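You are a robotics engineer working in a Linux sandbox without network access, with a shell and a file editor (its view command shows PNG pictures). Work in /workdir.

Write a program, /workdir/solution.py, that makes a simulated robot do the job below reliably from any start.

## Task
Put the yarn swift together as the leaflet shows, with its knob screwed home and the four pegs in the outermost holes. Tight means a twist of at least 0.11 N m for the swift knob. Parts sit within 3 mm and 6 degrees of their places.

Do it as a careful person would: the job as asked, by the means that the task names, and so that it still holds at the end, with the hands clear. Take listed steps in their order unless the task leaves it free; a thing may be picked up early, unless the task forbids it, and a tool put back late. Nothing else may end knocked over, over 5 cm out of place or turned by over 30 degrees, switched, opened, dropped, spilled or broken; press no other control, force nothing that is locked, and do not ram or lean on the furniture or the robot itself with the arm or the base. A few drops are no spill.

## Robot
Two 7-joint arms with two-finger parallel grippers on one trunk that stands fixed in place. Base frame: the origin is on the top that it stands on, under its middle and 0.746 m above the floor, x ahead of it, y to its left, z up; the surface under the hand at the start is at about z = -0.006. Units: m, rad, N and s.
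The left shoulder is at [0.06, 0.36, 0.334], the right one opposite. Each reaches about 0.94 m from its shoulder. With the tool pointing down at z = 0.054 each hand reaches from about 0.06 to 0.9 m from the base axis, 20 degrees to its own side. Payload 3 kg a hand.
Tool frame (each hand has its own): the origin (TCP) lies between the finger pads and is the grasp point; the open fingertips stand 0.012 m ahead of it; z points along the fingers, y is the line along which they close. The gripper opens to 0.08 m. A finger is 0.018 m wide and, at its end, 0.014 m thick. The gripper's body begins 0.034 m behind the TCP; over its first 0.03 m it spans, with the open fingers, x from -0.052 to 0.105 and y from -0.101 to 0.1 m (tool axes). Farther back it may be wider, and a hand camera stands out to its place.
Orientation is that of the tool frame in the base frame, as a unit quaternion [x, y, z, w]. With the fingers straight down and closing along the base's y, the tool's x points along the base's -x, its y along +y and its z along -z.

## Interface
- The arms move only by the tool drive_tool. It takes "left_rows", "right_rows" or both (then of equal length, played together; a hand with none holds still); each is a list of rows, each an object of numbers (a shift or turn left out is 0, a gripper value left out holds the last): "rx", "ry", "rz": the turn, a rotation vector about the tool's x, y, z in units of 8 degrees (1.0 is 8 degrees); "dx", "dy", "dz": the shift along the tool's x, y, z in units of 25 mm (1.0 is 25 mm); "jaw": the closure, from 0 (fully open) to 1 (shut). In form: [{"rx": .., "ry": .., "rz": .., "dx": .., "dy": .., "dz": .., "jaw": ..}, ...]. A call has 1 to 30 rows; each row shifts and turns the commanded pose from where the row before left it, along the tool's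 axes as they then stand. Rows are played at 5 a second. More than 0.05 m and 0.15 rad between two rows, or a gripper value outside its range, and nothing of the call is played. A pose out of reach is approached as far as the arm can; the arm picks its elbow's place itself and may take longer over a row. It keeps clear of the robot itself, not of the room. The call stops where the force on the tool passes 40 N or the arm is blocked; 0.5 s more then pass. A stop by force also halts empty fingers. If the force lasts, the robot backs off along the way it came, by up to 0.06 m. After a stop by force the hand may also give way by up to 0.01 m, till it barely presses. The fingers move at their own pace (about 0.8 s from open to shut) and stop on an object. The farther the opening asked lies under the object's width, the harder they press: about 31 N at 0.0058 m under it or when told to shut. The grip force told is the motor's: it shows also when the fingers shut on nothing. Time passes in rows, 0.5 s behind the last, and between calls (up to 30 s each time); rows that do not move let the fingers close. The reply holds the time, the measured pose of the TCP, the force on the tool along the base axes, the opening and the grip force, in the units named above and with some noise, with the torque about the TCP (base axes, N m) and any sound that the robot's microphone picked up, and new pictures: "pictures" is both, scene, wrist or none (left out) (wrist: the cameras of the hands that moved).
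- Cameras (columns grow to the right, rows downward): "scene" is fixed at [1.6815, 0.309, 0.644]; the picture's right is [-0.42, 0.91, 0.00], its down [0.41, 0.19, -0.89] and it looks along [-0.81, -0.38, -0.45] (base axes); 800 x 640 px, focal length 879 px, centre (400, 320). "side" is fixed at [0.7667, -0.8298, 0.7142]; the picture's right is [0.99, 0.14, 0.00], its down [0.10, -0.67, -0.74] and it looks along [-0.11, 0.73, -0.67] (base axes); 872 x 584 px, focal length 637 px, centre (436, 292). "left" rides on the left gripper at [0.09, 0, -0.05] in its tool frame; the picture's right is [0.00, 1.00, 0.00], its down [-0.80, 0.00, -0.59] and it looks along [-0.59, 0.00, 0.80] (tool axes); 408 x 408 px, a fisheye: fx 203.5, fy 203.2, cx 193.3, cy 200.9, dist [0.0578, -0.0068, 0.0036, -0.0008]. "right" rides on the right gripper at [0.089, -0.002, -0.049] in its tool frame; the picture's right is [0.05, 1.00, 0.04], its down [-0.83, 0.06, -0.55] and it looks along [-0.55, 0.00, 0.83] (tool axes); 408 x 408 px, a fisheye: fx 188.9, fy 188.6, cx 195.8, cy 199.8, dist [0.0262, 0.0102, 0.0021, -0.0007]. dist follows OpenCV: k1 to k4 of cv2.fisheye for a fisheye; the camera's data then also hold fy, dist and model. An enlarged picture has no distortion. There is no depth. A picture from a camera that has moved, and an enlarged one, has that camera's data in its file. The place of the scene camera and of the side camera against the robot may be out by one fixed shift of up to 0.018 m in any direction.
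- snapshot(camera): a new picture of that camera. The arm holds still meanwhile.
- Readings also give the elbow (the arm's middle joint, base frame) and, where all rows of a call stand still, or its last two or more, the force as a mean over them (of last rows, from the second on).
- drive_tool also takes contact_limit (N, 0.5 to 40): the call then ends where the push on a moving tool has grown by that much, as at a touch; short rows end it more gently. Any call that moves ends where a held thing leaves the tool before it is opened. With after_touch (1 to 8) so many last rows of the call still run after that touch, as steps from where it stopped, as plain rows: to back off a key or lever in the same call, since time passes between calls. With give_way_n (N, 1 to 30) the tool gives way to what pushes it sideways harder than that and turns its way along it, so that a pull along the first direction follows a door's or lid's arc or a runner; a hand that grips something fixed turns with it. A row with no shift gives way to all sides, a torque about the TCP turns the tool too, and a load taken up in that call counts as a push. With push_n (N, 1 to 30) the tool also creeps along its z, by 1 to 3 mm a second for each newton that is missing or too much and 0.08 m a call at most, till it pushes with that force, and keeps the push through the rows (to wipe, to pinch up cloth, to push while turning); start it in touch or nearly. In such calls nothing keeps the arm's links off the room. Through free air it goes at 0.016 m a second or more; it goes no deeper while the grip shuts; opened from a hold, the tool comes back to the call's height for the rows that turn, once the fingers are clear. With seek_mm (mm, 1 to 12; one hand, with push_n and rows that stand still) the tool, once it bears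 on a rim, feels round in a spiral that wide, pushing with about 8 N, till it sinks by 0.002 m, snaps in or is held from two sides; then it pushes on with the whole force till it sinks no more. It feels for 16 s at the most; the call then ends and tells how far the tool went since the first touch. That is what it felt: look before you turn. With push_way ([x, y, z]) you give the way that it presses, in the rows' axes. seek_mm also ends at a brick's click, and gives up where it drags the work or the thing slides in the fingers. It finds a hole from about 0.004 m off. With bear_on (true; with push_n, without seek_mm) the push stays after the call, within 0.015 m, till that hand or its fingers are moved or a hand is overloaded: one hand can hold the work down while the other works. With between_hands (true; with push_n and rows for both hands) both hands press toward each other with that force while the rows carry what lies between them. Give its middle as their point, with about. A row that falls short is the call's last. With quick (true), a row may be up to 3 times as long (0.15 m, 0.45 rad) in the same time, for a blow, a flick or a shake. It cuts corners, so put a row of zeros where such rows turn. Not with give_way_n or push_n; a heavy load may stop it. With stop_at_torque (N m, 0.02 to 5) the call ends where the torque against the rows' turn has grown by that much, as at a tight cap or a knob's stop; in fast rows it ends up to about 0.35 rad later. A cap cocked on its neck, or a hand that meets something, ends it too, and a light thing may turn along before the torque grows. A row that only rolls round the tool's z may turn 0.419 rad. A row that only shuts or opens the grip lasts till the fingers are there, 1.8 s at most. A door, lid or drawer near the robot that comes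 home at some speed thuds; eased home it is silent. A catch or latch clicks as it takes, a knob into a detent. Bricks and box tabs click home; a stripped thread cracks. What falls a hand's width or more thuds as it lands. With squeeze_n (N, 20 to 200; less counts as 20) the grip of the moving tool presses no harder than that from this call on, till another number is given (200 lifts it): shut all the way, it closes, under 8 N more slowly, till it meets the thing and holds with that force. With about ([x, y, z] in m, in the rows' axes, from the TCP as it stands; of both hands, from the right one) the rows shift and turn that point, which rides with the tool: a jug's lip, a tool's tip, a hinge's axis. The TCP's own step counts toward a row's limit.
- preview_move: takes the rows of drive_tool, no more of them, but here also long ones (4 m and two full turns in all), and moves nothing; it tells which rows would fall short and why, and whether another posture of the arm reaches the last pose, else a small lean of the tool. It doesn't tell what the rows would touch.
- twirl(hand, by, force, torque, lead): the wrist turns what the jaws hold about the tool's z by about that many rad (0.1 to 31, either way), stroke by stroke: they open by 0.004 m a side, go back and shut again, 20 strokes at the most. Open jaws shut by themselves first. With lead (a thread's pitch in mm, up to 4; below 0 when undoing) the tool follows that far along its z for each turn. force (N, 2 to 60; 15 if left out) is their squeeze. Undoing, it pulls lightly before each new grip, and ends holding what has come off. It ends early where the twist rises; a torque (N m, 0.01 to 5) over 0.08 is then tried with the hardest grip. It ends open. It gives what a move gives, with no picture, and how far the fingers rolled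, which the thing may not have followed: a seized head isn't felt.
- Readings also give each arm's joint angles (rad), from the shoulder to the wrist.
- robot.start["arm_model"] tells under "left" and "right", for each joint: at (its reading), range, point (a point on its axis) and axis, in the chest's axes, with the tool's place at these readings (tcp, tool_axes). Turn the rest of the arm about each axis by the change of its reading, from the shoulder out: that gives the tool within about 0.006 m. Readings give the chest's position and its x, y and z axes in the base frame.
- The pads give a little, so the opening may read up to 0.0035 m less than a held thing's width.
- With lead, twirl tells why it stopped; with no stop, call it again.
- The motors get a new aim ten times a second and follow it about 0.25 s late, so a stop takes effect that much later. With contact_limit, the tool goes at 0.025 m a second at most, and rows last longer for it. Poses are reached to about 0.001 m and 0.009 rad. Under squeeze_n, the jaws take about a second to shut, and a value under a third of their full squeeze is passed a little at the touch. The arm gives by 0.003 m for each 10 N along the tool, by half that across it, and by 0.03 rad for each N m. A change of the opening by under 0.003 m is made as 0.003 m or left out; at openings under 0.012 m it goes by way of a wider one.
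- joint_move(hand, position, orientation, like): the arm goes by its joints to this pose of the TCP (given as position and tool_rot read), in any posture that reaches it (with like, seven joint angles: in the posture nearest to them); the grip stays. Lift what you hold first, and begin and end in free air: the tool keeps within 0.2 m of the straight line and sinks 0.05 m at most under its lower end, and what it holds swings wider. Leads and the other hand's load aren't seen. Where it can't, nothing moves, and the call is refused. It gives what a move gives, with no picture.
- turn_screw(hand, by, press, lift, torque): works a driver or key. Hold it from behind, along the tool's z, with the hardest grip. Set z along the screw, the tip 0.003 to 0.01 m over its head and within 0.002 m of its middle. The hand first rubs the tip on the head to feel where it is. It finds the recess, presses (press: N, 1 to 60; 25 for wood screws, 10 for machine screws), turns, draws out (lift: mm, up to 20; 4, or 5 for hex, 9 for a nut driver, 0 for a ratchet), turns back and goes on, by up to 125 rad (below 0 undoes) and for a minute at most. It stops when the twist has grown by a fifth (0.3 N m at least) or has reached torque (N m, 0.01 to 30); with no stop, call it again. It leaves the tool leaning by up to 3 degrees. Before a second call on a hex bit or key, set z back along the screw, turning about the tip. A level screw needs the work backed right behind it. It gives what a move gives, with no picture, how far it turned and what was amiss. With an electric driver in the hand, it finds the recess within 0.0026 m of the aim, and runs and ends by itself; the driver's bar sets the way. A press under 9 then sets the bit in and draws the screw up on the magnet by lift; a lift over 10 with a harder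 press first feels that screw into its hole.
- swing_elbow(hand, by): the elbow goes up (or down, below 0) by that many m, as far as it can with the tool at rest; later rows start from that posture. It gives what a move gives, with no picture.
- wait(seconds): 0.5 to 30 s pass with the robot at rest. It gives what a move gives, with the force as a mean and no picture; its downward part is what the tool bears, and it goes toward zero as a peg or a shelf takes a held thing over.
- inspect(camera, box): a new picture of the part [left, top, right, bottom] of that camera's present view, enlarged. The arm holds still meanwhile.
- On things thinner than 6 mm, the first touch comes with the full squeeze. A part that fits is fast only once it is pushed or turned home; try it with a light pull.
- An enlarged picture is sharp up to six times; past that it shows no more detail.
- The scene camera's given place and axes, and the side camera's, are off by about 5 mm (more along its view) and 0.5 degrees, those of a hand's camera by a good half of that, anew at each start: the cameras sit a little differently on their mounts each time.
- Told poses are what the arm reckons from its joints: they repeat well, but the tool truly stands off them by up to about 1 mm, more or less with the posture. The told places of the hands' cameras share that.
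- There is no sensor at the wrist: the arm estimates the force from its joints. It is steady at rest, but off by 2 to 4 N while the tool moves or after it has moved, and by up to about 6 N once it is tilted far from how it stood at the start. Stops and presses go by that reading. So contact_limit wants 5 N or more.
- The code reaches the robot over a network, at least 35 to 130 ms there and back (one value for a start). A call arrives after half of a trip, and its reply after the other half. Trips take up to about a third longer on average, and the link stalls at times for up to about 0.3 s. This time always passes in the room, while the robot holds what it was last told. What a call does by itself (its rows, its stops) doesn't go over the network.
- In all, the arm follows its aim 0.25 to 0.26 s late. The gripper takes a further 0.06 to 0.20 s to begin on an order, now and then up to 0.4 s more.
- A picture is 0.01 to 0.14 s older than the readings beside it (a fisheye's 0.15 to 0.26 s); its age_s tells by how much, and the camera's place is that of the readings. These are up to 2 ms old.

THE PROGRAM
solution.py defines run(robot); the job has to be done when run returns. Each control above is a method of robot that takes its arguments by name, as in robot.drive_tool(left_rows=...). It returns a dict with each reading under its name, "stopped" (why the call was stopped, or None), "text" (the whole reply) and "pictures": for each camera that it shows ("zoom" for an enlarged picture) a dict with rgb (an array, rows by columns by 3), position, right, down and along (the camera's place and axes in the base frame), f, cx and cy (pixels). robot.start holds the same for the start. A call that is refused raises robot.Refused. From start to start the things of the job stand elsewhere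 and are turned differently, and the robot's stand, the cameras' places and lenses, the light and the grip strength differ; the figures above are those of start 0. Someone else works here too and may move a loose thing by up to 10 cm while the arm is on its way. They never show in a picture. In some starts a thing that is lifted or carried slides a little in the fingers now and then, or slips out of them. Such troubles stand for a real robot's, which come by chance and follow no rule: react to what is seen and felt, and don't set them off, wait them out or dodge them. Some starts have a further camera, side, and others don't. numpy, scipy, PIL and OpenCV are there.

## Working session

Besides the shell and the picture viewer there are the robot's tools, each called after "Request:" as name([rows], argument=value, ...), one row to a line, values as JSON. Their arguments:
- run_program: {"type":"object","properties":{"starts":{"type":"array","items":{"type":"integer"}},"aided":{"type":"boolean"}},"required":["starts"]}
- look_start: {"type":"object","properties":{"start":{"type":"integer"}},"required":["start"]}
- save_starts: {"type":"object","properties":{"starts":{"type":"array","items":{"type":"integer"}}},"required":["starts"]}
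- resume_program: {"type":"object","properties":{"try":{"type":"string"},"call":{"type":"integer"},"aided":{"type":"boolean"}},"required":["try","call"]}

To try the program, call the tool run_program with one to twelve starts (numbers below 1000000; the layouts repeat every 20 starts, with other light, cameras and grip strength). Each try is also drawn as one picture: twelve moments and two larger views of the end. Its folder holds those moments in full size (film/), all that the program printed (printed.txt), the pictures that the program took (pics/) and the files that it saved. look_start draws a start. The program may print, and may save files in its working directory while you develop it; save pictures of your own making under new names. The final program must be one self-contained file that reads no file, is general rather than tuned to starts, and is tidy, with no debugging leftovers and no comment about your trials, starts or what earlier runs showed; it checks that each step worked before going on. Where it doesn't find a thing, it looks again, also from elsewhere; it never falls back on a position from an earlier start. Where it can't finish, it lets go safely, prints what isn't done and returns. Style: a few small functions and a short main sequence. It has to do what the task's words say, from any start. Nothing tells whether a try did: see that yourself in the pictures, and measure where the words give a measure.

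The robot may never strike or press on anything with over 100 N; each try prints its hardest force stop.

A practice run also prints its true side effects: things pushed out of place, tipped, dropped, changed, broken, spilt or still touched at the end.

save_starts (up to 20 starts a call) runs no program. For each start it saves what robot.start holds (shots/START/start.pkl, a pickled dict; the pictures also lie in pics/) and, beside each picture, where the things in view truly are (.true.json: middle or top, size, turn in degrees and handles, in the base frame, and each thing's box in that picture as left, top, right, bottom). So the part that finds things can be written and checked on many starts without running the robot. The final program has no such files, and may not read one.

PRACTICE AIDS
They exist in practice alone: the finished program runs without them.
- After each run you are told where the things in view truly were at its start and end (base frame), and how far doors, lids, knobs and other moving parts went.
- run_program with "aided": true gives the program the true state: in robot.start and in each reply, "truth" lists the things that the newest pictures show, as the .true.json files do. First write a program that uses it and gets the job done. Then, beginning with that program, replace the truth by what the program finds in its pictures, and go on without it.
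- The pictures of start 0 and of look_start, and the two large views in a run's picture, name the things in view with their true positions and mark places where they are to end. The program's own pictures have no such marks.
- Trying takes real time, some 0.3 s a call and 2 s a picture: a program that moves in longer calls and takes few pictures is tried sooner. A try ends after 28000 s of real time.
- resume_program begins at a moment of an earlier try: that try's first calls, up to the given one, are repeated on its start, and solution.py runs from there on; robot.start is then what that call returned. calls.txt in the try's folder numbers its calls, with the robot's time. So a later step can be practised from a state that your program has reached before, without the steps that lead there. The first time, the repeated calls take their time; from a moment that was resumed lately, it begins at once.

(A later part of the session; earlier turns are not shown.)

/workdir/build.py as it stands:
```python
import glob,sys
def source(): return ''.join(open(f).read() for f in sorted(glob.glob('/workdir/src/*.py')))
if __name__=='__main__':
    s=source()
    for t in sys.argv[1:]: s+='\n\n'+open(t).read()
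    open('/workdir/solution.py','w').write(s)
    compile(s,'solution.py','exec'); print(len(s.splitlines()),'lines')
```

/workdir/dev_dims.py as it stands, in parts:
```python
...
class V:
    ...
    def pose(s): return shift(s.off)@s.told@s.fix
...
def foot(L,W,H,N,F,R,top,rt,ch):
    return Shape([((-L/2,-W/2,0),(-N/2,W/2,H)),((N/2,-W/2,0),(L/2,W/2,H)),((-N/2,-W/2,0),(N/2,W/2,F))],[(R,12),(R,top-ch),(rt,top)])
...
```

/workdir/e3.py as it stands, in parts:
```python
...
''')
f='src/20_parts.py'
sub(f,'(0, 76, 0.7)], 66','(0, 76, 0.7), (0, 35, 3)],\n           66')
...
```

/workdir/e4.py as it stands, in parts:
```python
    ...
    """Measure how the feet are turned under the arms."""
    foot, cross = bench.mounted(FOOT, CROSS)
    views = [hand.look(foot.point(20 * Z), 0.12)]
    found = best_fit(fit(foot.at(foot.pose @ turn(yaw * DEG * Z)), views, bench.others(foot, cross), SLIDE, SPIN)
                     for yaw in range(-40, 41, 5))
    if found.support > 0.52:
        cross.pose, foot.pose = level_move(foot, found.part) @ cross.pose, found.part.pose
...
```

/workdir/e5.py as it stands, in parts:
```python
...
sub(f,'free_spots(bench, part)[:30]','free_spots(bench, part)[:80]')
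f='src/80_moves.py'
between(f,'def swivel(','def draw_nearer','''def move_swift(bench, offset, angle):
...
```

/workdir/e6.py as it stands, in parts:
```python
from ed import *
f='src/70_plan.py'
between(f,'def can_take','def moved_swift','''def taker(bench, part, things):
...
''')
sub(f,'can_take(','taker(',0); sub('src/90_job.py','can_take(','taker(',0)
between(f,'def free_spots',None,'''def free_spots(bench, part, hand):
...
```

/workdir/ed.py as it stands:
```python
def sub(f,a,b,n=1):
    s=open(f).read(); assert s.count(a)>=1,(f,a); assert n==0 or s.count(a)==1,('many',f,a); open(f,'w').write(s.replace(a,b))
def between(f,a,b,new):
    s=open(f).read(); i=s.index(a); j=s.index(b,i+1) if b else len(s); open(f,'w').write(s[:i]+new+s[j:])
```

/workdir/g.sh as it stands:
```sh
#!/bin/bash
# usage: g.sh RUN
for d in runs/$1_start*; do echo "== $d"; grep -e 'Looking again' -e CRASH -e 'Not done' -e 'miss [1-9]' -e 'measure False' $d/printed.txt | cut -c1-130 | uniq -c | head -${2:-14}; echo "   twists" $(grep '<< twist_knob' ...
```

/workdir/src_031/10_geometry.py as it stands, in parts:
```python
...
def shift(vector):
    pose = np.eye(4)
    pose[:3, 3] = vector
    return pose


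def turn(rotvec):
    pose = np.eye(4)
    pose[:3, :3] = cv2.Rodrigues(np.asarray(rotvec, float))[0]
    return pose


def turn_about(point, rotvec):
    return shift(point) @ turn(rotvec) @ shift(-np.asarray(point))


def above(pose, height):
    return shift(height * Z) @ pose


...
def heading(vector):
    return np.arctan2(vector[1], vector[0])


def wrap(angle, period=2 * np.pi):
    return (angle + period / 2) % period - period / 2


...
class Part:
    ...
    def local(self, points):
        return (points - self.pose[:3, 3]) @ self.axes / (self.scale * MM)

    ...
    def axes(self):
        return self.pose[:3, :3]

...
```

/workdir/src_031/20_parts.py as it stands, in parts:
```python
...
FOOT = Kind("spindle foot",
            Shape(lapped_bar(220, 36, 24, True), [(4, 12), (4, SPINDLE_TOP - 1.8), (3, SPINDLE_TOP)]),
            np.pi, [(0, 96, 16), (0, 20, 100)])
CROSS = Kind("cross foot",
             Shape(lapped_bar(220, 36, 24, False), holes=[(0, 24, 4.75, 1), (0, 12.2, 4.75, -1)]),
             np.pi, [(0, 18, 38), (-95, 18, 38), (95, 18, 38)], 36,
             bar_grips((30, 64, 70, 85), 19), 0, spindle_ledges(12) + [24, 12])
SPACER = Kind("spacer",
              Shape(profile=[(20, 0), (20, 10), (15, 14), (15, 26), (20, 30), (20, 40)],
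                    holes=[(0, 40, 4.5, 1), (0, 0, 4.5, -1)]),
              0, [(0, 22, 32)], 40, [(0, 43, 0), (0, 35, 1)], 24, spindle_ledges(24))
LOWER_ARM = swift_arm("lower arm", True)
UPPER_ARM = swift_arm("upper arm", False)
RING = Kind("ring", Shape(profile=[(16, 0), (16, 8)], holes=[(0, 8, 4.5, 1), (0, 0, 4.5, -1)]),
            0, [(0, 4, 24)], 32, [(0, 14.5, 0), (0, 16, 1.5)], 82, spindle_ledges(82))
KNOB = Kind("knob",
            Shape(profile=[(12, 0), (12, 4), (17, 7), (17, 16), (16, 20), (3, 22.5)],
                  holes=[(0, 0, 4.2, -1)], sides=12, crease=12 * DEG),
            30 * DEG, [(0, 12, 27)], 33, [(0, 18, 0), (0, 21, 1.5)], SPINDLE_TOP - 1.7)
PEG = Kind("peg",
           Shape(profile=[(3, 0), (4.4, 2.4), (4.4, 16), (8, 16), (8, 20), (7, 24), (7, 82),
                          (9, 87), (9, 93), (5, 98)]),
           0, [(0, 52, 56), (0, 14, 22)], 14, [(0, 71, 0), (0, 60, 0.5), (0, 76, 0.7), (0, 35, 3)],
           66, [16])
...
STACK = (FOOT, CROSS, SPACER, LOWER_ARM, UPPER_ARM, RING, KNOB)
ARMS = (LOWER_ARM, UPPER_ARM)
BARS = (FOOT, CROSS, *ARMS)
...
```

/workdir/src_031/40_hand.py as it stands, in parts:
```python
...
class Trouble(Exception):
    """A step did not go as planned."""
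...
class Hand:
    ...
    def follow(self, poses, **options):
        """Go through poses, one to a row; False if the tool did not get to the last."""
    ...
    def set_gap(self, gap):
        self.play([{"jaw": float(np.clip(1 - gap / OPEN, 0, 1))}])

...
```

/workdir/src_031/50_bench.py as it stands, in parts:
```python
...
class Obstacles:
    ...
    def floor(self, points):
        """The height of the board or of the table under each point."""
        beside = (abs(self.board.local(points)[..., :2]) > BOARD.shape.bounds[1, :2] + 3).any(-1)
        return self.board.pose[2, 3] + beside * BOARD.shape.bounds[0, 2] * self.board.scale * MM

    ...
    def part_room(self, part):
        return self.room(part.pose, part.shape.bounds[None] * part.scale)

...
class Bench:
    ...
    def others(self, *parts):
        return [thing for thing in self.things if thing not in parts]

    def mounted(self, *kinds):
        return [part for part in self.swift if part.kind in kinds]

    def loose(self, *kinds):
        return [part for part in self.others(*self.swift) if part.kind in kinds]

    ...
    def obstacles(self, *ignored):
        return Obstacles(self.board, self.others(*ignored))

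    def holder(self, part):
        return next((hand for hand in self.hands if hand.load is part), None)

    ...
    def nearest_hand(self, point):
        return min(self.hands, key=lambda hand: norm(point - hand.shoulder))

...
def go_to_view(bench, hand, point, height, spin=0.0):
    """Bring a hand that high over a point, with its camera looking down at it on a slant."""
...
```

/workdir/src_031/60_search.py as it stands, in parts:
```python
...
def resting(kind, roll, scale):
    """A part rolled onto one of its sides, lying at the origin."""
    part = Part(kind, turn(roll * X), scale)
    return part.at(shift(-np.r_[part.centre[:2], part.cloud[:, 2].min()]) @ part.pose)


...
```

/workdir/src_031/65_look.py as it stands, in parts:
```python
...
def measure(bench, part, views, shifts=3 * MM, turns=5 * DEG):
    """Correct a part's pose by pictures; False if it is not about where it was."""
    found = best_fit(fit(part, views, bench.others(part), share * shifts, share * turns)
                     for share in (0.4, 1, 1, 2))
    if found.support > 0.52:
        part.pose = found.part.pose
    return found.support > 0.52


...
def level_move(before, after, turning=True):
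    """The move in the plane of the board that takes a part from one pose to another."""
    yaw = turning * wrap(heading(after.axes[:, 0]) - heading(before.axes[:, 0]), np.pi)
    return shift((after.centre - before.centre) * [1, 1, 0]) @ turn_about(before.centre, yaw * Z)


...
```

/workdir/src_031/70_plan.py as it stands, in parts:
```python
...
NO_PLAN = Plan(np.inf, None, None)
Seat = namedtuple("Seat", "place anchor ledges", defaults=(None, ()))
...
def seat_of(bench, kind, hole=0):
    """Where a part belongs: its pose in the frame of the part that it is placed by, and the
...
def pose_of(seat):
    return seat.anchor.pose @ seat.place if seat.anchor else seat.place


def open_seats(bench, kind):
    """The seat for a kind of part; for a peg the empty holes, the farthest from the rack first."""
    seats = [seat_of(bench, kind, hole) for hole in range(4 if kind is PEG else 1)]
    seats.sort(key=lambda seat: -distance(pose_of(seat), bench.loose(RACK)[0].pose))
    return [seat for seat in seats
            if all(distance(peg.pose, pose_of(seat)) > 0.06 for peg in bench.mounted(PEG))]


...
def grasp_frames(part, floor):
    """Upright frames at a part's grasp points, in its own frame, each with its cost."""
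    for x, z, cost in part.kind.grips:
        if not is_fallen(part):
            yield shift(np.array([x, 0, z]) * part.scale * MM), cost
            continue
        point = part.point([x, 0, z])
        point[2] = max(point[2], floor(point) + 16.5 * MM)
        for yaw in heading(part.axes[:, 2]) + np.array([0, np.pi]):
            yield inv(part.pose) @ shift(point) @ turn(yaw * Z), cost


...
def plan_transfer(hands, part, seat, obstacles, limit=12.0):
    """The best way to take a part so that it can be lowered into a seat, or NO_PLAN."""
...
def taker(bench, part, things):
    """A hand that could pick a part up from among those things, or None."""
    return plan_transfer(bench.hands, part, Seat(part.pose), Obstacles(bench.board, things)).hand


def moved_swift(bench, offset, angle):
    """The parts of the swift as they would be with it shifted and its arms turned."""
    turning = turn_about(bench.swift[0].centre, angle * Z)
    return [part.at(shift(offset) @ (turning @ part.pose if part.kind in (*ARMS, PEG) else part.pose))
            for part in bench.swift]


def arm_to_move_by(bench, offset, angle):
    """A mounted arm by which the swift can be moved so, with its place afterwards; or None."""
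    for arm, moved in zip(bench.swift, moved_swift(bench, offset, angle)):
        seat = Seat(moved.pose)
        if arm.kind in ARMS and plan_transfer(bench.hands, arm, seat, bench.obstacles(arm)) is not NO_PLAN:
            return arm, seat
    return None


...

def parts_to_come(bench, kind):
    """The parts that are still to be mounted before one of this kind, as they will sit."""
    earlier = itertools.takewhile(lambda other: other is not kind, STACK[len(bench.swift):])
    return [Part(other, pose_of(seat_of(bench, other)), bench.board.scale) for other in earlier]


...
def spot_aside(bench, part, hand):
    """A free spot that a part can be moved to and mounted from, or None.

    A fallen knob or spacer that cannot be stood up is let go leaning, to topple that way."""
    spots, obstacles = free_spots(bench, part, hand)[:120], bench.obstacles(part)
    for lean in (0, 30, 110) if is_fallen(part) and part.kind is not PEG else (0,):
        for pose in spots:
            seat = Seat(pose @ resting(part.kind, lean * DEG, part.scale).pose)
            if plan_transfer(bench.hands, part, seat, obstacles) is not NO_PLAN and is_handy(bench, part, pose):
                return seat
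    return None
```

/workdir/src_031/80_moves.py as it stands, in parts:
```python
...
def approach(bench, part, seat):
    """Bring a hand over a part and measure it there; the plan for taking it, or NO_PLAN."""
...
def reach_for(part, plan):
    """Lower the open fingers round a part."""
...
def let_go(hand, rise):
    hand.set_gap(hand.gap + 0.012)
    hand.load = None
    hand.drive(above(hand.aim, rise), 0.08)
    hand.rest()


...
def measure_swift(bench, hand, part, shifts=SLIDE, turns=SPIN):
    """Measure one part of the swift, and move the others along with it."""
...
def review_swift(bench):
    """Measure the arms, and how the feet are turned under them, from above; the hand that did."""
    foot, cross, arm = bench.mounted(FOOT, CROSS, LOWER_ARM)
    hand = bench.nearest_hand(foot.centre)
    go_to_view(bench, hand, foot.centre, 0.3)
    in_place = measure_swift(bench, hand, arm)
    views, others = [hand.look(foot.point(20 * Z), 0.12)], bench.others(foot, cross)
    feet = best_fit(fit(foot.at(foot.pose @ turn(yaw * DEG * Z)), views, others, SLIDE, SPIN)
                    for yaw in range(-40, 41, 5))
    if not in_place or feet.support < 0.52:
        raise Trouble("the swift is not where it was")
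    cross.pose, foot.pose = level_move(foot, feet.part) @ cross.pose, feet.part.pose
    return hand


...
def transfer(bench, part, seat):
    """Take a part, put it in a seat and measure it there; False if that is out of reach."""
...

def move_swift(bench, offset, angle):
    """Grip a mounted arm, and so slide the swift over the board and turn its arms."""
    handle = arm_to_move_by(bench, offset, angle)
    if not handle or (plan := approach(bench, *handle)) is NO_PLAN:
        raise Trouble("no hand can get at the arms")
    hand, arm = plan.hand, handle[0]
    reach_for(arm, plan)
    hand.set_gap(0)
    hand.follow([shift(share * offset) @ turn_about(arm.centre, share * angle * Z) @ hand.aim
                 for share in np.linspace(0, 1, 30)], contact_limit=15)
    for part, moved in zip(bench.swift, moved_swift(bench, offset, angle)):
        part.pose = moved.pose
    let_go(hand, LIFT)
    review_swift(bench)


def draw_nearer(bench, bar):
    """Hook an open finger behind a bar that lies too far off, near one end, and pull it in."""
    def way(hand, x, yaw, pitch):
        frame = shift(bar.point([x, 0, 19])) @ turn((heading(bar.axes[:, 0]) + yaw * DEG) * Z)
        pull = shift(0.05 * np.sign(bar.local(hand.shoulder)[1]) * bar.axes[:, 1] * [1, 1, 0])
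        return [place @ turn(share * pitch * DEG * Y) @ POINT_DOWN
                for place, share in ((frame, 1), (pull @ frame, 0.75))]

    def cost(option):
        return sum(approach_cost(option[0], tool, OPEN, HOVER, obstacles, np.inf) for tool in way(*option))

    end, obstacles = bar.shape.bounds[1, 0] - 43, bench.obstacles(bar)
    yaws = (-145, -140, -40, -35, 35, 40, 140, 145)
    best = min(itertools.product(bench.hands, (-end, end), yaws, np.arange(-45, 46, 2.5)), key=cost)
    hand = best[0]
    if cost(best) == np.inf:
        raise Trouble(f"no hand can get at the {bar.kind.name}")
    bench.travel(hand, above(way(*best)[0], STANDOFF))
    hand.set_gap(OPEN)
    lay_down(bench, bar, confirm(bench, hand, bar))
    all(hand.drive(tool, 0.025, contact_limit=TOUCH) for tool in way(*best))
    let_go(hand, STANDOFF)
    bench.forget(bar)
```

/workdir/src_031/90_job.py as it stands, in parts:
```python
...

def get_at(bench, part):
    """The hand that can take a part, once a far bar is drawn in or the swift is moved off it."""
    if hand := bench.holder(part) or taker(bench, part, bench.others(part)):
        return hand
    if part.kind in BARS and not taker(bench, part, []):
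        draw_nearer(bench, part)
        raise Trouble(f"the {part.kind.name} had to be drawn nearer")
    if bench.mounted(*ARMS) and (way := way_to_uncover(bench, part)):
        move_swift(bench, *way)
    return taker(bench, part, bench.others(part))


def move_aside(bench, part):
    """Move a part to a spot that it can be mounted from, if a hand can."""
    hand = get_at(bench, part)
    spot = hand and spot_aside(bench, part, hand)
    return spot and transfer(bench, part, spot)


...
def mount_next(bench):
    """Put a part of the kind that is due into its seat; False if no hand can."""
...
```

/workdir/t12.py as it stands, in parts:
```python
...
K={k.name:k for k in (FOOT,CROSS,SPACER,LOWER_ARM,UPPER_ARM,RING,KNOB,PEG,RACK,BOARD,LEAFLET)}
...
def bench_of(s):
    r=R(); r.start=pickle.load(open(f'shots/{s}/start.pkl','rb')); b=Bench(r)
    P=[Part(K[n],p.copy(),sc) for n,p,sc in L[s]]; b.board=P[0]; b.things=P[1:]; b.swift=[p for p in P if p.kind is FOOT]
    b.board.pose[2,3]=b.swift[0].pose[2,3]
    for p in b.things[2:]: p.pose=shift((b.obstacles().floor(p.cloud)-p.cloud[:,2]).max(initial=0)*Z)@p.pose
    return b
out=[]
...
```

```bash
cd /workdir && ls runs/031_start132 runs/031_start132/film | head -40; grep -n -e 'Looking again' -e '<< ' runs/031_start132/printed.txt | cut -c1-200 | sed -n 20,60p
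```

```text
runs/031_start132:
calls.txt
film
film.png
log.pkl
pics
printed.txt
solution.py

runs/031_start132/film:
00_0s.png
01_29s.png
02_72s.png
03_141s.png
04_189s.png
05_275s.png
06_330s.png
07_441s.png
08_545s.png
09_617s.png
10_653s.png
11_691s.png
86:<< transfer True knob [ 476.6 -323.8    5.1] tilt [-0.  -0.2] yaw -71.7 off [0.1 0.4 0.5] cpu 1.4
92:<< approach left 2.7 [-66.   0.  18.] pitch 0 cpu 0.8
99:Looking again, as the cross foot slipped out of the fingers.
128:<< locate_board 0.90 board [ 635.  -143.5    4.6] tilt [ 0. -0.] yaw 48.8 cpu 0.4
140:<< search 0.88 cross foot [ 412.2 -121.3    2.3] tilt [-2.7  2.1] yaw -178.6 | 0.39 cross foot [ 549.4 -425.6   -0.3] tilt [ 2.1 -3.4] yaw 50.3 cpu 1.1
146:<< approach right 3.2 [-66.   0.  18.] pitch 0 cpu 0.9
183:<< transfer True cross foot [ 612.4 -121.4    4.1] tilt [ 0.1 -0.1] yaw -41.1 off [ 0.1  0.2 -0.2] cpu 2.8
188:<< approach right 2.7 [ 0.  0. 41.] pitch 15 cpu 1.3
193:Looking again, as the spacer is not where it was.
221:<< locate_board 0.96 board [ 635.1 -143.6    4.6] tilt [ 0. -0.] yaw 48.8 cpu 0.4
232:<< search 0.86 spacer [ 490.7 -388.6    4.5] tilt [ 0.4 -0.1] yaw 48.8 | 0.41 spacer [766.  176.    3.7] tilt [-2.4  5.5] yaw 48.6 cpu 0.9
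238:<< approach right 2.9 [ 0.  0. 41.] pitch 15 cpu 1.1
245:Looking again, as the spacer slipped out of the fingers.
272:<< locate_board 0.94 board [ 635.2 -143.5    4.6] tilt [ 0. -0.] yaw 48.8 cpu 0.4
283:<< search 0.37 spacer [767.1 177.7   3.5] tilt [-3.5  3.7] yaw 48.7 | 0.32 spacer [674.5  66.6   2.3] tilt [-4.6  0.3] yaw 48.9 cpu 1.0
287:<< find_on_swift None cpu 0.2
290:<< search 0.70 spacer [ 491.7 -357.8   22.2] tilt [41.1 39.9] yaw 134.1 | 0.35 spacer [674.6  66.1   0.7] tilt [-4.4  1.4] yaw 48.8 cpu 2.6
294:<< search 0.81 spacer [ 519.9 -331.8   22.4] tilt [-41.3 -39.7] yaw -46.2 | 0.32 spacer [ 554.3 -381.9    4. ] tilt [-7.6 10.3] yaw 0.7 cpu 1.2
295:<< find_fallen spacer [ 492.5 -358.    22.3] tilt [41.4 39.7] yaw 133.8 cpu 5.9
298:<< approach NO_PLAN cpu 0.1
299:<< transfer False spacer [ 492.5 -358.    23.5] tilt [41.4 39.7] yaw 133.8 off [256.9  65.5  -3.2] cpu 0.1
300:Looking again, as no hand can bring the spacer to its place.
324:<< locate_board 0.93 board [ 635.1 -143.6    4.6] tilt [ 0. -0.] yaw 48.8 cpu 0.4
337:<< approach NO_PLAN cpu 0.1
338:<< transfer False spacer [ 492.5 -358.    23.5] tilt [41.4 39.7] yaw 133.8 off [256.9  65.5  -3.2] cpu 0.1
339:Looking again, as no hand can bring the spacer to its place.
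361:<< locate_board 0.95 board [ 635.2 -143.6    4.6] tilt [ 0. -0.] yaw 48.8 cpu 0.5
374:<< approach NO_PLAN cpu 0.1
375:<< transfer False spacer [ 492.5 -358.    23.5] tilt [41.4 39.7] yaw 133.8 off [256.9  65.5  -3.2] cpu 0.1
376:Looking again, as no hand can bring the spacer to its place.
398:<< locate_board 0.94 board [ 635.1 -143.7    4.6] tilt [ 0. -0.] yaw 48.8 cpu 0.5
411:<< approach NO_PLAN cpu 0.1
412:<< transfer False spacer [ 492.5 -358.    23.5] tilt [41.4 39.7] yaw 133.8 off [256.9  65.5  -3.2] cpu 0.1
413:Looking again, as no hand can bring the spacer to its place.
435:<< locate_board 0.95 board [ 635.1 -143.6    4.6] tilt [ 0. -0.] yaw 48.8 cpu 0.5
448:<< approach NO_PLAN cpu 0.1
449:<< transfer False spacer [ 492.5 -358.    23.5] tilt [41.4 39.7] yaw 133.8 off [256.9  65.5  -3.2] cpu 0.1
450:Looking again, as no hand can bring the spacer to its place.
472:<< locate_board 0.96 board [ 635.1 -143.6    4.6] tilt [ 0. -0.] yaw 48.8 cpu 0.4
485:<< approach NO_PLAN cpu 0.1
486:<< transfer False spacer [ 492.5 -358.    23.5] tilt [41.4 39.7] yaw 133.8 off [256.9  65.5  -3.2] cpu 0.1
```

```bash
cd /workdir && cat > e7.py <<'EOF'
from ed import *
sub('src/20_parts.py','[(0, 43, 0), (0, 35, 1)], 24','[(0, 43, 0), (0, 35, 1), (0, 20, 4)], 24')
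sub('src/20_parts.py','[(0, 71, 0), (0, 60, 0.5), (0, 76, 0.7), (0, 35, 3)]','[(0, 68, 0), (0, 60, 0.5), (0, 74, 1), (0, 35, 3)]')
sub('src/70_plan.py','''        for yaw in heading(part.axes[:, 2]) + np.array([0, np.pi]):
            yield inv(part.pose) @ shift(point) @ turn(yaw * Z), cost
''','''        for yaw in range(0, 360, 90 if part.kind is SPACER else 180):
            yield inv(part.pose) @ shift(point) @ turn((heading(part.axes[:, 2]) + yaw * DEG) * Z), cost
''')
between('src/70_plan.py','def arm_to_move_by','def parts_to_come','''def bar_to_move_by(bench, offset, angle):
    """A mounted bar by which the swift can be moved so, with its place afterwards; or None."""
    handles = bench.mounted(*ARMS) or bench.mounted(CROSS) * (not angle)
    for bar, moved in zip(bench.swift, moved_swift(bench, offset, angle)):
        seat = Seat(moved.pose)
        if bar in handles and plan_transfer(bench.hands, bar, seat, bench.obstacles(bar)) is not NO_PLAN:
            return bar, seat
    return None


def way_to_uncover(bench, part):
    """The least shift of the swift and turn of its arms that lets a hand at a part, or None."""
    def room(offset, angle):
        clouds = [other.cloud for other in moved_swift(bench, offset, angle)]
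        clouds += [other.cloud + offset for other in parts_to_come(bench, RING)]
        return around.tree.query(np.vstack(clouds))[0].min()

    around = bench.obstacles(*bench.swift)
    moves = itertools.product(np.arange(-4, 5) * 45, (-80, -40, 0, 40), (-45, -22, 0, 22, 45))
    for along, across, degrees in sorted(moves, key=norm)[1:]:
        offset, angle = bench.board.axes @ [along, across, 0] * MM, degrees * DEG
        if (np.all(abs(bench.board.local(bench.swift[0].centre + offset))[:2] < [290, 55])
                and all(room(share * offset, share * angle) > min(0.012, 0.9 * room(0 * offset, 0))
                        for share in (1, 0.75, 0.5, 0.25))
                and taker(bench, part, bench.others(part, *bench.swift) + moved_swift(bench, offset, angle))
                and bar_to_move_by(bench, offset, angle)):
            return offset, angle
    return None


def crowd_round(bench, part):
    """The fewest loose parts that can and have to be moved to let a hand at a part."""
    movable = [other for other in bench.loose(*STACK) + bench.loose(PEG)
               if other is not part and taker(bench, other, bench.others(other))]
    crowds = (crowd for count in (1, 2) for crowd in itertools.combinations(movable, count))
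    return next((crowd for crowd in crowds if taker(bench, part, bench.others(part, *crowd))), ())


''')
sub('src/70_plan.py','(0, 30, 110)','(0, 30, 90, 110)')
between('src/80_moves.py','def move_swift','def draw_nearer','''def move_swift(bench, offset, angle):
    """Grip a mounted bar, and so slide the swift over the board and turn its arms."""
    handle = bar_to_move_by(bench, offset, angle)
    if not handle or (plan := approach(bench, *handle)) is NO_PLAN:
        raise Trouble("no hand can get at the swift")
    hand, bar = plan.hand, handle[0]
    reach_for(bar, plan)
    hand.set_gap(0)
    hand.follow([shift(share * offset) @ turn_about(bar.centre, share * angle * Z) @ hand.aim
                 for share in np.linspace(0, 1, 30)], contact_limit=15)
    for part, moved in zip(bench.swift, moved_swift(bench, offset, angle)):
        part.pose = moved.pose
    let_go(hand, LIFT)
    review_swift(bench)


''')
sub('src/80_moves.py','''    foot, cross, arm = bench.mounted(FOOT, CROSS, LOWER_ARM)
    hand = bench.nearest_hand(foot.centre)
    go_to_view(bench, hand, foot.centre, 0.3)
    in_place = measure_swift(bench, hand, arm)
''','''    foot, cross = bench.mounted(FOOT, CROSS)
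    hand = bench.nearest_hand(foot.centre)
    go_to_view(bench, hand, foot.centre, 0.3)
    in_place = measure_swift(bench, hand, bench.mounted(FOOT, LOWER_ARM)[-1])
''')
between('src/90_job.py','def get_at','def move_aside','''def get_at(bench, part):
    """The hand that can take a part, once it is drawn in or what is in its way is moved."""
    if hand := bench.holder(part) or taker(bench, part, bench.others(part)):
        return hand
    if part.kind in BARS and not taker(bench, part, []):
        draw_nearer(bench, part)
        raise Trouble(f"the {part.kind.name} had to be drawn nearer")
    if crowd := crowd_round(bench, part):
        for other in crowd:
            move_aside(bench, other)
    elif way := way_to_uncover(bench, part):
        move_swift(bench, *way)
    return taker(bench, part, bench.others(part))


''')
sub('src/65_look.py','''    if found.support > 0.52:
        part.pose = found.part.pose
    return found.support > 0.52
''','''    is_there = found.support > (0.52 if part.kind is FOOT else 0.61)
    if is_there:
        part.pose = found.part.pose
    return is_there
''')
sub('src/65_look.py','''    yaw = turning * wrap(heading(after.axes[:, 0]) - heading(before.axes[:, 0]), np.pi)
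''','''    period = np.pi / 2 if before.kind in (CROSS, UPPER_ARM) else np.pi
    yaw = turning * wrap(heading(after.axes[:, 0]) - heading(before.axes[:, 0]), period)
''')
EOF
python e7.py && cat > t18.py <<'EOF'
from t12 import *
import t12,lib
def tr(b,part,seat):
    r=transfer(b,part,seat)
    if r and not seat.anchor and part.kind is not PEG and part.kind not in BARS:
        lean=np.arccos(part.pose[2,2].clip(-1,1))/DEG; out[-1]+=f' L{lean:.0f}'
        if 1<lean<40 or lean>95:
            c=part.centre; part.pose=shift([c[0],c[1],b.board.pose[2,3]])@turn((heading(part.axes[:,2])+np.pi/2)*Z)@resting(part.kind,(lean>40)*np.pi/2,part.scale).pose
            if lean>40 or 1: raise Trouble('topple')
    return r
lib.transfer=tr; lib.draw_nearer=fake_draw
def fake_move(b,offset,angle):
    for p,m in zip(b.swift,moved_swift(b,offset,angle)): p.pose=m.pose
    out.append(f'MV{(offset@b.board.axes/MM)[:2].round()} {angle/DEG:.0f}')
lib.move_swift=fake_move
kind=K[sys.argv[1]]; roll=float(sys.argv[2]); n=int(sys.argv[3]); good=0; tot=0
for s in map(int,sys.argv[4:]):
  rg=np.random.default_rng(s)
  for k in range(n):
    b=bench_of(s); out.clear(); t=time.time()
    while b.due is not kind:
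        p=b.loose(b.due)[0]; p.pose=pose_of(seat_of(b,b.due)); b.swift.append(p)
    if kind is PEG:
        for _ in range(rg.integers(4)):
            p=b.loose(PEG)[0]; p.pose=pose_of(open_seats(b,PEG)[0]); b.swift.append(p)
    p=b.loose(kind)[0]; a,c=p.centre,pose_of(open_seats(b,kind)[0])[:3,3]; ob=b.obstacles(p)
    while True:
        q=a+(c-a)*np.clip(rg.uniform(-0.3,1.2),0,1)+rg.normal(0,0.05,3); q[2]=ob.floor(q)
        p.pose=shift(q)@turn(rg.uniform(0,6.3)*Z)@resting(kind,roll*DEG,p.scale).pose
        if ob.part_room(p.at(above(p.pose,0.003 if kind is not KNOB else 0.008)))>0.001: break
    d=b.swift[0].local(p.centre)[:2].round(); ok=False
    b.next_parts=lambda:[p]
    for att in range(4):
        try: ok=mount_next(b) or move_aside(b,p) and mount_next(b)
        except Trouble as e: out.append(str(e)); continue
        if ok or ok is None: break
    tot+=1; good+=bool(ok)
    near=sorted((KDTree(o.cloud).query(p.cloud)[0].min(),o.kind.name) for o in b.others(p))[:2]
    o=[o for o in out if 'NONE' not in o]
    if not ok or len(o)>1: print(s,ok,d,b.board.local(q)[:2].round(),'|'.join(o),round(time.time()-t),'' if ok else ([(round(a/MM),n) for a,n in near],bool(taker(b,p,b.others(p))),bool(taker(b,p,[]))),flush=True)
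print(good,'of',tot)
EOF
(timeout 550 python t18.py spacer 90 3 0 2 4 6 > o1.txt 2>&1 & timeout 550 python t18.py spacer 90 3 8 10 12 14 > o2.txt 2>&1; wait; cat o1.txt o2.txt)
```

```text
0 True [ -99. -139.] [ -97. -105.] >SP r5.9 p90 L30|topple|sp l2.7 48 
2 True [54. 69.] [-52. -35.] >SP r4.5 p105 L30|topple|sp r2.8 p15 47 
2 True [-85.  88.] [ 86. -55.] >SP r3.4 p75 L0|sp r2.8 p15 6 
2 True [ 81. 154.] [ -79. -120.] >SP r6.8 p90 L30|topple|sp r2.8 p15 83 
4 True [70. 52.] [72. 86.] >SP r2.2 p90 L30|topple|sp l2.5 67 
4 True [-114. -124.] [-112.  -90.] >SP r2.3 p90 L30|topple|sp l2.5 105 
4 True [ 56. -63.] [ 57. -28.] MV[-45.  -0.] 0|>SP r2.0 p90 L30|topple|sp r2.6 p15 111 
12 of 12
8 True [384. -10.] [-383.   45.] >SP r5.3 p90 L90|>SP l2.2 p75 L0|sp l2.9 p15 192 
12 True [-402.  -97.] [-399.  -64.] >SP r5.6 p90 L90|>SP r2.0 p75 L0|sp r2.5 p15 162 
14 True [ 64. -54.] [-63.  88.] >SP l6.7 p90 L90|sp l3.8 p45 141 
```

```bash
cd /workdir && (nohup sh -c 'python t18.py knob 90 3 0 3 5 7 9 11 > o1.txt 2>&1; python t18.py peg 89 4 0 3 5 7 9 11 13 15 > o2.txt 2>&1; python t18.py ring 0 4 0 3 5 7 9 11 > o3.txt 2>&1' >/dev/null 2>&1 &) ; python build.py tail_log.py tail_dev.py; sed -n 1,3p runs/031_start132/calls.txt | cut -c1-200
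```

```text
1930 lines
1 1.0 s drive_tool
2 2.1 s wait
3 2.2 s inspect
```

Request:
run_program(starts=[132,127], aided=true)

```text
start 132: the program ran to its end; ended at 1002 s after 600 calls; force stops 0; side effects: none; picture: runs/036_start132/film.png
truly, at the start (base frame, m): cross foot middle [0.412, -0.13, 0.014], turned -176.0 degrees; turned spacer middle [0.407, -0.374, 0.023], turned 135.0 degrees; swift arm middle [0.562, -0.369, 0.013], turned -129.0 degrees; swift arm middle [0.858, -0.03, 0.013], turned -124.0 degrees; nylon ring middle [0.622, -0.407, 0.005], turned 77.0 degrees; skein peg middle [0.68, 0.071, 0.053], turned -142.0 degrees; skein peg middle [0.708, 0.103, 0.053], turned 49.0 degrees; skein peg middle [0.736, 0.135, 0.053], turned -114.0 degrees; skein peg middle [0.742, 0.176, 0.051], turned -174.0 degrees; swift knob middle [0.755, -0.037, 0.015], turned 55.0 degrees; spindle foot middle [0.612, -0.122, 0.052], turned 49.0 degrees; green project board middle [0.637, -0.144, 0.009], turned 49.0 degrees
truly, at the end (base frame, m): cross foot middle [0.61, -0.122, 0.016], turned -52.0 degrees; turned spacer middle [0.61, -0.122, 0.046], turned 86.0 degrees; swift arm middle [0.61, -0.122, 0.074], turned -142.0 degrees; swift arm middle [0.609, -0.122, 0.074], turned -52.0 degrees; nylon ring middle [0.61, -0.122, 0.086], turned -137.0 degrees; skein peg middle [0.498, -0.21, 0.114], turned 69.0 degrees; skein peg middle [0.697, -0.235, 0.114], turned 128.0 degrees; skein peg middle [0.522, -0.009, 0.114], turned -108.0 degrees; skein peg middle [0.722, -0.033, 0.114], turned 160.0 degrees; swift knob middle [0.61, -0.122, 0.102], turned 104.0 degrees; teal t-shirt middle [0.466, 0.511, 0.025], its own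 corners (two of the hem, then the upper outer ends) [[0.501, 0.456, -0.002], [0.537, 0.541, -0.002], [0.532, 0.581, -0.002], [0.445, 0.42, -0.002]], the middle of its top edge [0.405, 0.593, -0.001], 20% lying open

start 127: the program ran to its end; ended at 1583 s after 1182 calls; force stops 0; side effects: none; picture: runs/036_start127/film.png
truly, at the start (base frame, m): cross foot middle [0.395, -0.12, 0.012], turned 63.0 degrees; turned spacer middle [0.719, -0.246, 0.023], turned 123.0 degrees; swift arm middle [0.578, -0.323, 0.012], turned -129.0 degrees; swift arm middle [0.835, 0.004, 0.012], turned -127.0 degrees; nylon ring middle [0.479, -0.355, 0.007], turned -153.0 degrees; skein peg middle [0.67, 0.125, 0.054], turned 53.0 degrees; skein peg middle [0.697, 0.161, 0.054], turned 53.0 degrees; skein peg middle [0.724, 0.197, 0.054], turned -157.0 degrees; skein peg middle [0.736, 0.255, 0.052], turned 103.0 degrees; swift knob middle [0.696, 0.036, 0.015], turned 138.0 degrees; spindle foot middle [0.615, -0.084, 0.054], turned 53.0 degrees; green project board middle [0.643, -0.104, 0.008], turned 53.0 degrees; teal t-shirt middle [0.422, 0.535, 0.023], its own corners (two of the hem, then the upper outer ends) [[0.461, 0.483, -0.003], [0.49, 0.57, -0.003], [0.482, 0.61, -0.004], [0.408, 0.443, -0.004]], the middle of its top edge [0.354, 0.612, -0.003], 20% lying open
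truly, at the end (base frame, m): cross foot middle [0.56, -0.153, 0.015], turned -44.0 degrees; turned spacer middle [0.561, -0.155, 0.047], turned -61.0 degrees; swift arm middle [0.56, -0.154, 0.076], turned -134.0 degrees; swift arm middle [0.56, -0.154, 0.076], turned -43.0 degrees; nylon ring middle [0.56, -0.154, 0.089], turned -151.0 degrees; skein peg middle [0.67, -0.256, 0.119], turned 49.0 degrees; skein peg middle [0.45, -0.052, 0.119], turned -74.0 degrees; skein peg middle [0.665, -0.047, 0.119], turned 37.0 degrees; skein peg middle [0.455, -0.261, 0.119], turned 67.0 degrees; swift knob middle [0.56, -0.154, 0.106], turned -119.0 degrees; teal t-shirt middle [0.422, 0.535, 0.023], its own corners (two of the hem, then the upper outer ends) [[0.461, 0.483, -0.003], [0.49, 0.57, -0.003], [0.482, 0.61, -0.004], [0.408, 0.443, -0.004]], the middle of its top edge [0.354, 0.612, -0.003], 20% lying open
```

```bash
cd /workdir && ./g.sh 036 20; cat o1.txt o2.txt o3.txt
```

```text
== runs/036_start127
      1   ledge 17 miss 1
      1   ledge 17 miss 2
      1 Looking again, as a move was stopped: stopped (left hand): the held thing left the tool; the commanded pose is now the measured on
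      1 Looking again, as no hand can bring the peg to its place.
      7 Looking again, as a peg has left its place.
   twists 0.11 0.13 0.14 0.29 0.46 0.53
== runs/036_start132
      1   #35 measure False 0.59 upper arm [ 578.2 -152.5  126.8] tilt [-0.7  8.9] yaw 139.6 d [-3.81  3.06 -0.65] r [-8.75 -0.73  0.74]
      1   #65 measure False 0.40 upper arm [ 612.1 -124.6   65.2] tilt [-0.5  1. ] yaw 128.1 d [ 2.81 -4.56 -0.58] r [-1.33 -0.56 -8.39]
   twists 0.1 0.12 0.17 0.17 0.44 0.42 0.46
0 None [ 66. -38.] [68. -4.]  7 ([(4, 'spindle foot'), (32, 'cross foot')], False, True)
0 True [-80. -93.] [-78. -59.] MV[90.  0.] 0|>KN r2.4 p120 L90|>KN r4.8 p45 L30|topple|kn r1.3 50 
0 True [ 100. -177.] [ 102. -143.] >KN r2.4 p105 L90|>KN r1.0 p90 L30|topple|kn r1.5 46 
3 True [50. 67.] [ 52. 101.] MV[-45. -40.] 22|>KN r4.0 p135 L90|>KN r3.2 p75 L90|>KN r1.4 p75 L30|topple|kn r1.9 88 
3 False [ 162. -109.] [164. -75.] >KN l4.7 p135 L90|>KN r2.5 p90 L90|>KN r3.4 p90 L90|>KN r5.5 p60 L30|topple 112 ([(122, 'spindle foot'), (123, 'lower arm')], True, True)
3 True [  80. -115.] [ 82. -81.] MV[0. 0.] -22|>KN r3.3 p120 L90|>KN r2.4 p75 L90|>KN r3.7 p45 L30|topple|kn r1.6 75 
5 False [118. -42.] [119.  -8.] MV[-45.  -0.] -45|>KN l3.2 p120 L90|>KN r2.0 p105 L90|>KN r1.6 p90 L90|>KN r4.7 p45 L30|topple 116 ([(111, 'upper arm'), (164, 'spindle foot')], True, True)
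5 True [121. -49.] [123. -15.] MV[-45.  -0.] 22|>KN r1.7 p75 L90|>KN r1.2 p75 L30|topple|kn r1.4 55 
5 True [-61.  57.] [-60.  92.] MV[ 45. -80.] 0|>KN r4.3 p75 L30|topple|kn r1.3 27 
7 True [137.  -6.] [140.  28.] MV[-45.   0.] -45|>KN r2.1 p75 L90|>KN r5.0 p45 L30|topple|kn r1.5 46 
7 None [142.  32.] [145.  66.]  16 ([(19, 'spindle foot'), (29, 'peg rack')], False, True)
7 None [-47. -39.] [-45.  -6.]  5 ([(7, 'spindle foot'), (13, 'cross foot')], False, True)
9 None [-57. -67.] [-55. -33.] MV[180. -80.] 22 365 ([(99, 'lower arm'), (115, 'spindle foot')], True, True)
9 True [121. -89.] [123. -54.] MV[-45.  -0.] 22|>KN r1.8 p75 L90|>KN r4.3 p45 L30|topple|kn r1.5 52 
9 True [48. 69.] [ 50. 103.] MV[  0. -80.] -45|>KN r2.2 p75 L30|topple|kn l1.6 34 
11 True [-99. 188.] [ 101. -155.] MV[0. 0.] -22|>KN r1.5 p105 L90|>KN r1.0 p90 L30|topple|kn r1.3 42 
11 True [66. 81.] [-64. -48.] MV[90.  0.] 0|>KN r1.2 p75 L30|topple|kn r1.3 22 
11 True [ 38. 109.] [-36. -75.] MV[90.  0.] -22|>KN r2.2 p105 L90|>KN r2.7 p75 L30|topple|kn r1.3 55 
12 of 18
0 True [212. -19.] [215.  15.] MV[0. 0.] 22|>PE l1.5 p89|pe l2.2 p59 5 
0 True [  7. 176.] [  9. 210.] MV[  0. -40.] 22|>PE l3.7 p89|pe l2.3 p59 8 
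0 True [139.   2.] [141.  37.] MV[-45.  -0.] 22|>PE r3.0 p89|pe r2.1 p59 7 
0 True [-179.  -68.] [-177.  -34.] >PE r3.4 p119|pe r1.8 p59 5 
3 None [311.  43.] [313.  77.]  32 ([(9, 'peg rack'), (112, 'lower arm')], False, True)
3 True [-158.  -37.] [-156.   -4.] MV[0. 0.] -22|>PE r2.4 p104|pe r2.5 p59 8 
3 True [-131.  -23.] [-129.   11.] MV[45. -0.] -45|>PE l3.7 p74|pe r2.6 p59 9 
3 True [ -45. -101.] [-43. -68.] MV[90. -0.] 0|>PE r2.3 p104|pe r2.2 p59 9 
5 True [ 26. 167.] [ 28. 202.] MV[0. 0.] 22|>PE l2.1 p89|pe r2.3 p59 4 
5 True [-152.   36.] [-151.   71.] MV[0. 0.] 22|>PE l3.5 p119|pe r3.4 p59 6 
5 True [235.  15.] [237.  50.] >PE l5.2 p89|pe r6.6 p59 6 
7 True [ 91. 106.] [ 94. 140.] >PE r5.4 p119|pe r2.1 p59 4 
7 True [238.  13.] [240.  47.] MV[0. 0.] -22|>PE l2.2 p74|pe r2.4 p59 4 
7 True [212.   4.] [214.  37.] MV[0. 0.] -22|>PE l2.1 p89|pe l1.9 p59 5 
9 True [  -5. -171.] [  -2. -137.] MV[0. 0.] 22|>PE r5.2 p89|pe r2.0 p59 4 
9 True [  95. -114.] [ 98. -79.] MV[0. 0.] -22|>PE r4.3 p104|pe r3.4 p44 6 
11 True [-80. -86.] [ 81. 119.] MV[ -0. -40.] 0|>PE l4.2 p59|pe r3.9 p59 10 
11 True [-155. -116.] [157. 149.] >PE r6.4 p119|pe r1.8 p59 5 
13 True [181. -38.] [182.  -4.] >PE l7.2 p134|pe l6.7 p59 4 
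13 True [149.  24.] [150.  58.] MV[-45.   0.] 0|>PE l6.1 p59|pe l4.0 p59 5 
13 True [  97. -112.] [ 98. -78.] MV[-45.   0.] 0|>PE r2.3 p89|pe r2.0 p59 6 
13 True [152.   3.] [153.  37.] MV[-45.   0.] 22|>PE l3.0 p104|pe r4.8 p59 6 
15 True [148. -51.] [150. -17.] MV[-45.   0.] 22|>PE r2.2 p74|pe l7.0 p59 6 
15 True [-110.  175.] [-109.  208.] >PE r2.2 p104|pe r2.3 p59 4 
15 True [364.  36.] [366.  71.] >PE l2.5 p74|pe r2.5 p59 3 
15 True [   9. -185.] [  11. -151.] MV[0. 0.] -22|>PE r2.0 p89|pe r1.8 p59 3 
31 of 32
0 True [-106.  -84.] [-104.  -50.] MV[0. 0.] -22|>RI r5.2 p15 L0|ri r3.3 8 
5 True [-83.  43.] [-82.  78.] MV[45.  0.] 0|>RI r5.7 p45 L0|ri r3.0 11 
5 True [-147.  -33.] [-146.    1.] MV[0. 0.] -22|>RI r3.4 L0|ri r2.9 5 
7 None [-110.  -40.] [-108.   -6.]  11 ([(6, 'spindle foot'), (60, 'lower arm')], False, True)
9 None [-57. -67.] [-55. -33.]  11 ([(22, 'cross foot'), (32, 'spindle foot')], False, True)
11 True [136. -20.] [-134.   53.] MV[0. 0.] 22|>RI l5.2 p15 L0|ri l3.6 6 
11 True [158.  16.] [-156.   17.] MV[0. 0.] -22|>RI r3.4 L0|ri r3.5 5 
11 True [172.  15.] [-170.   18.] MV[0. 0.] -22|>RI l2.1 L0|ri l3.3 5 
11 True [156.  -0.] [-154.   33.] MV[0. 0.] -22|>RI r5.3 p15 L0|ri r3.6 5 
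22 of 24
```

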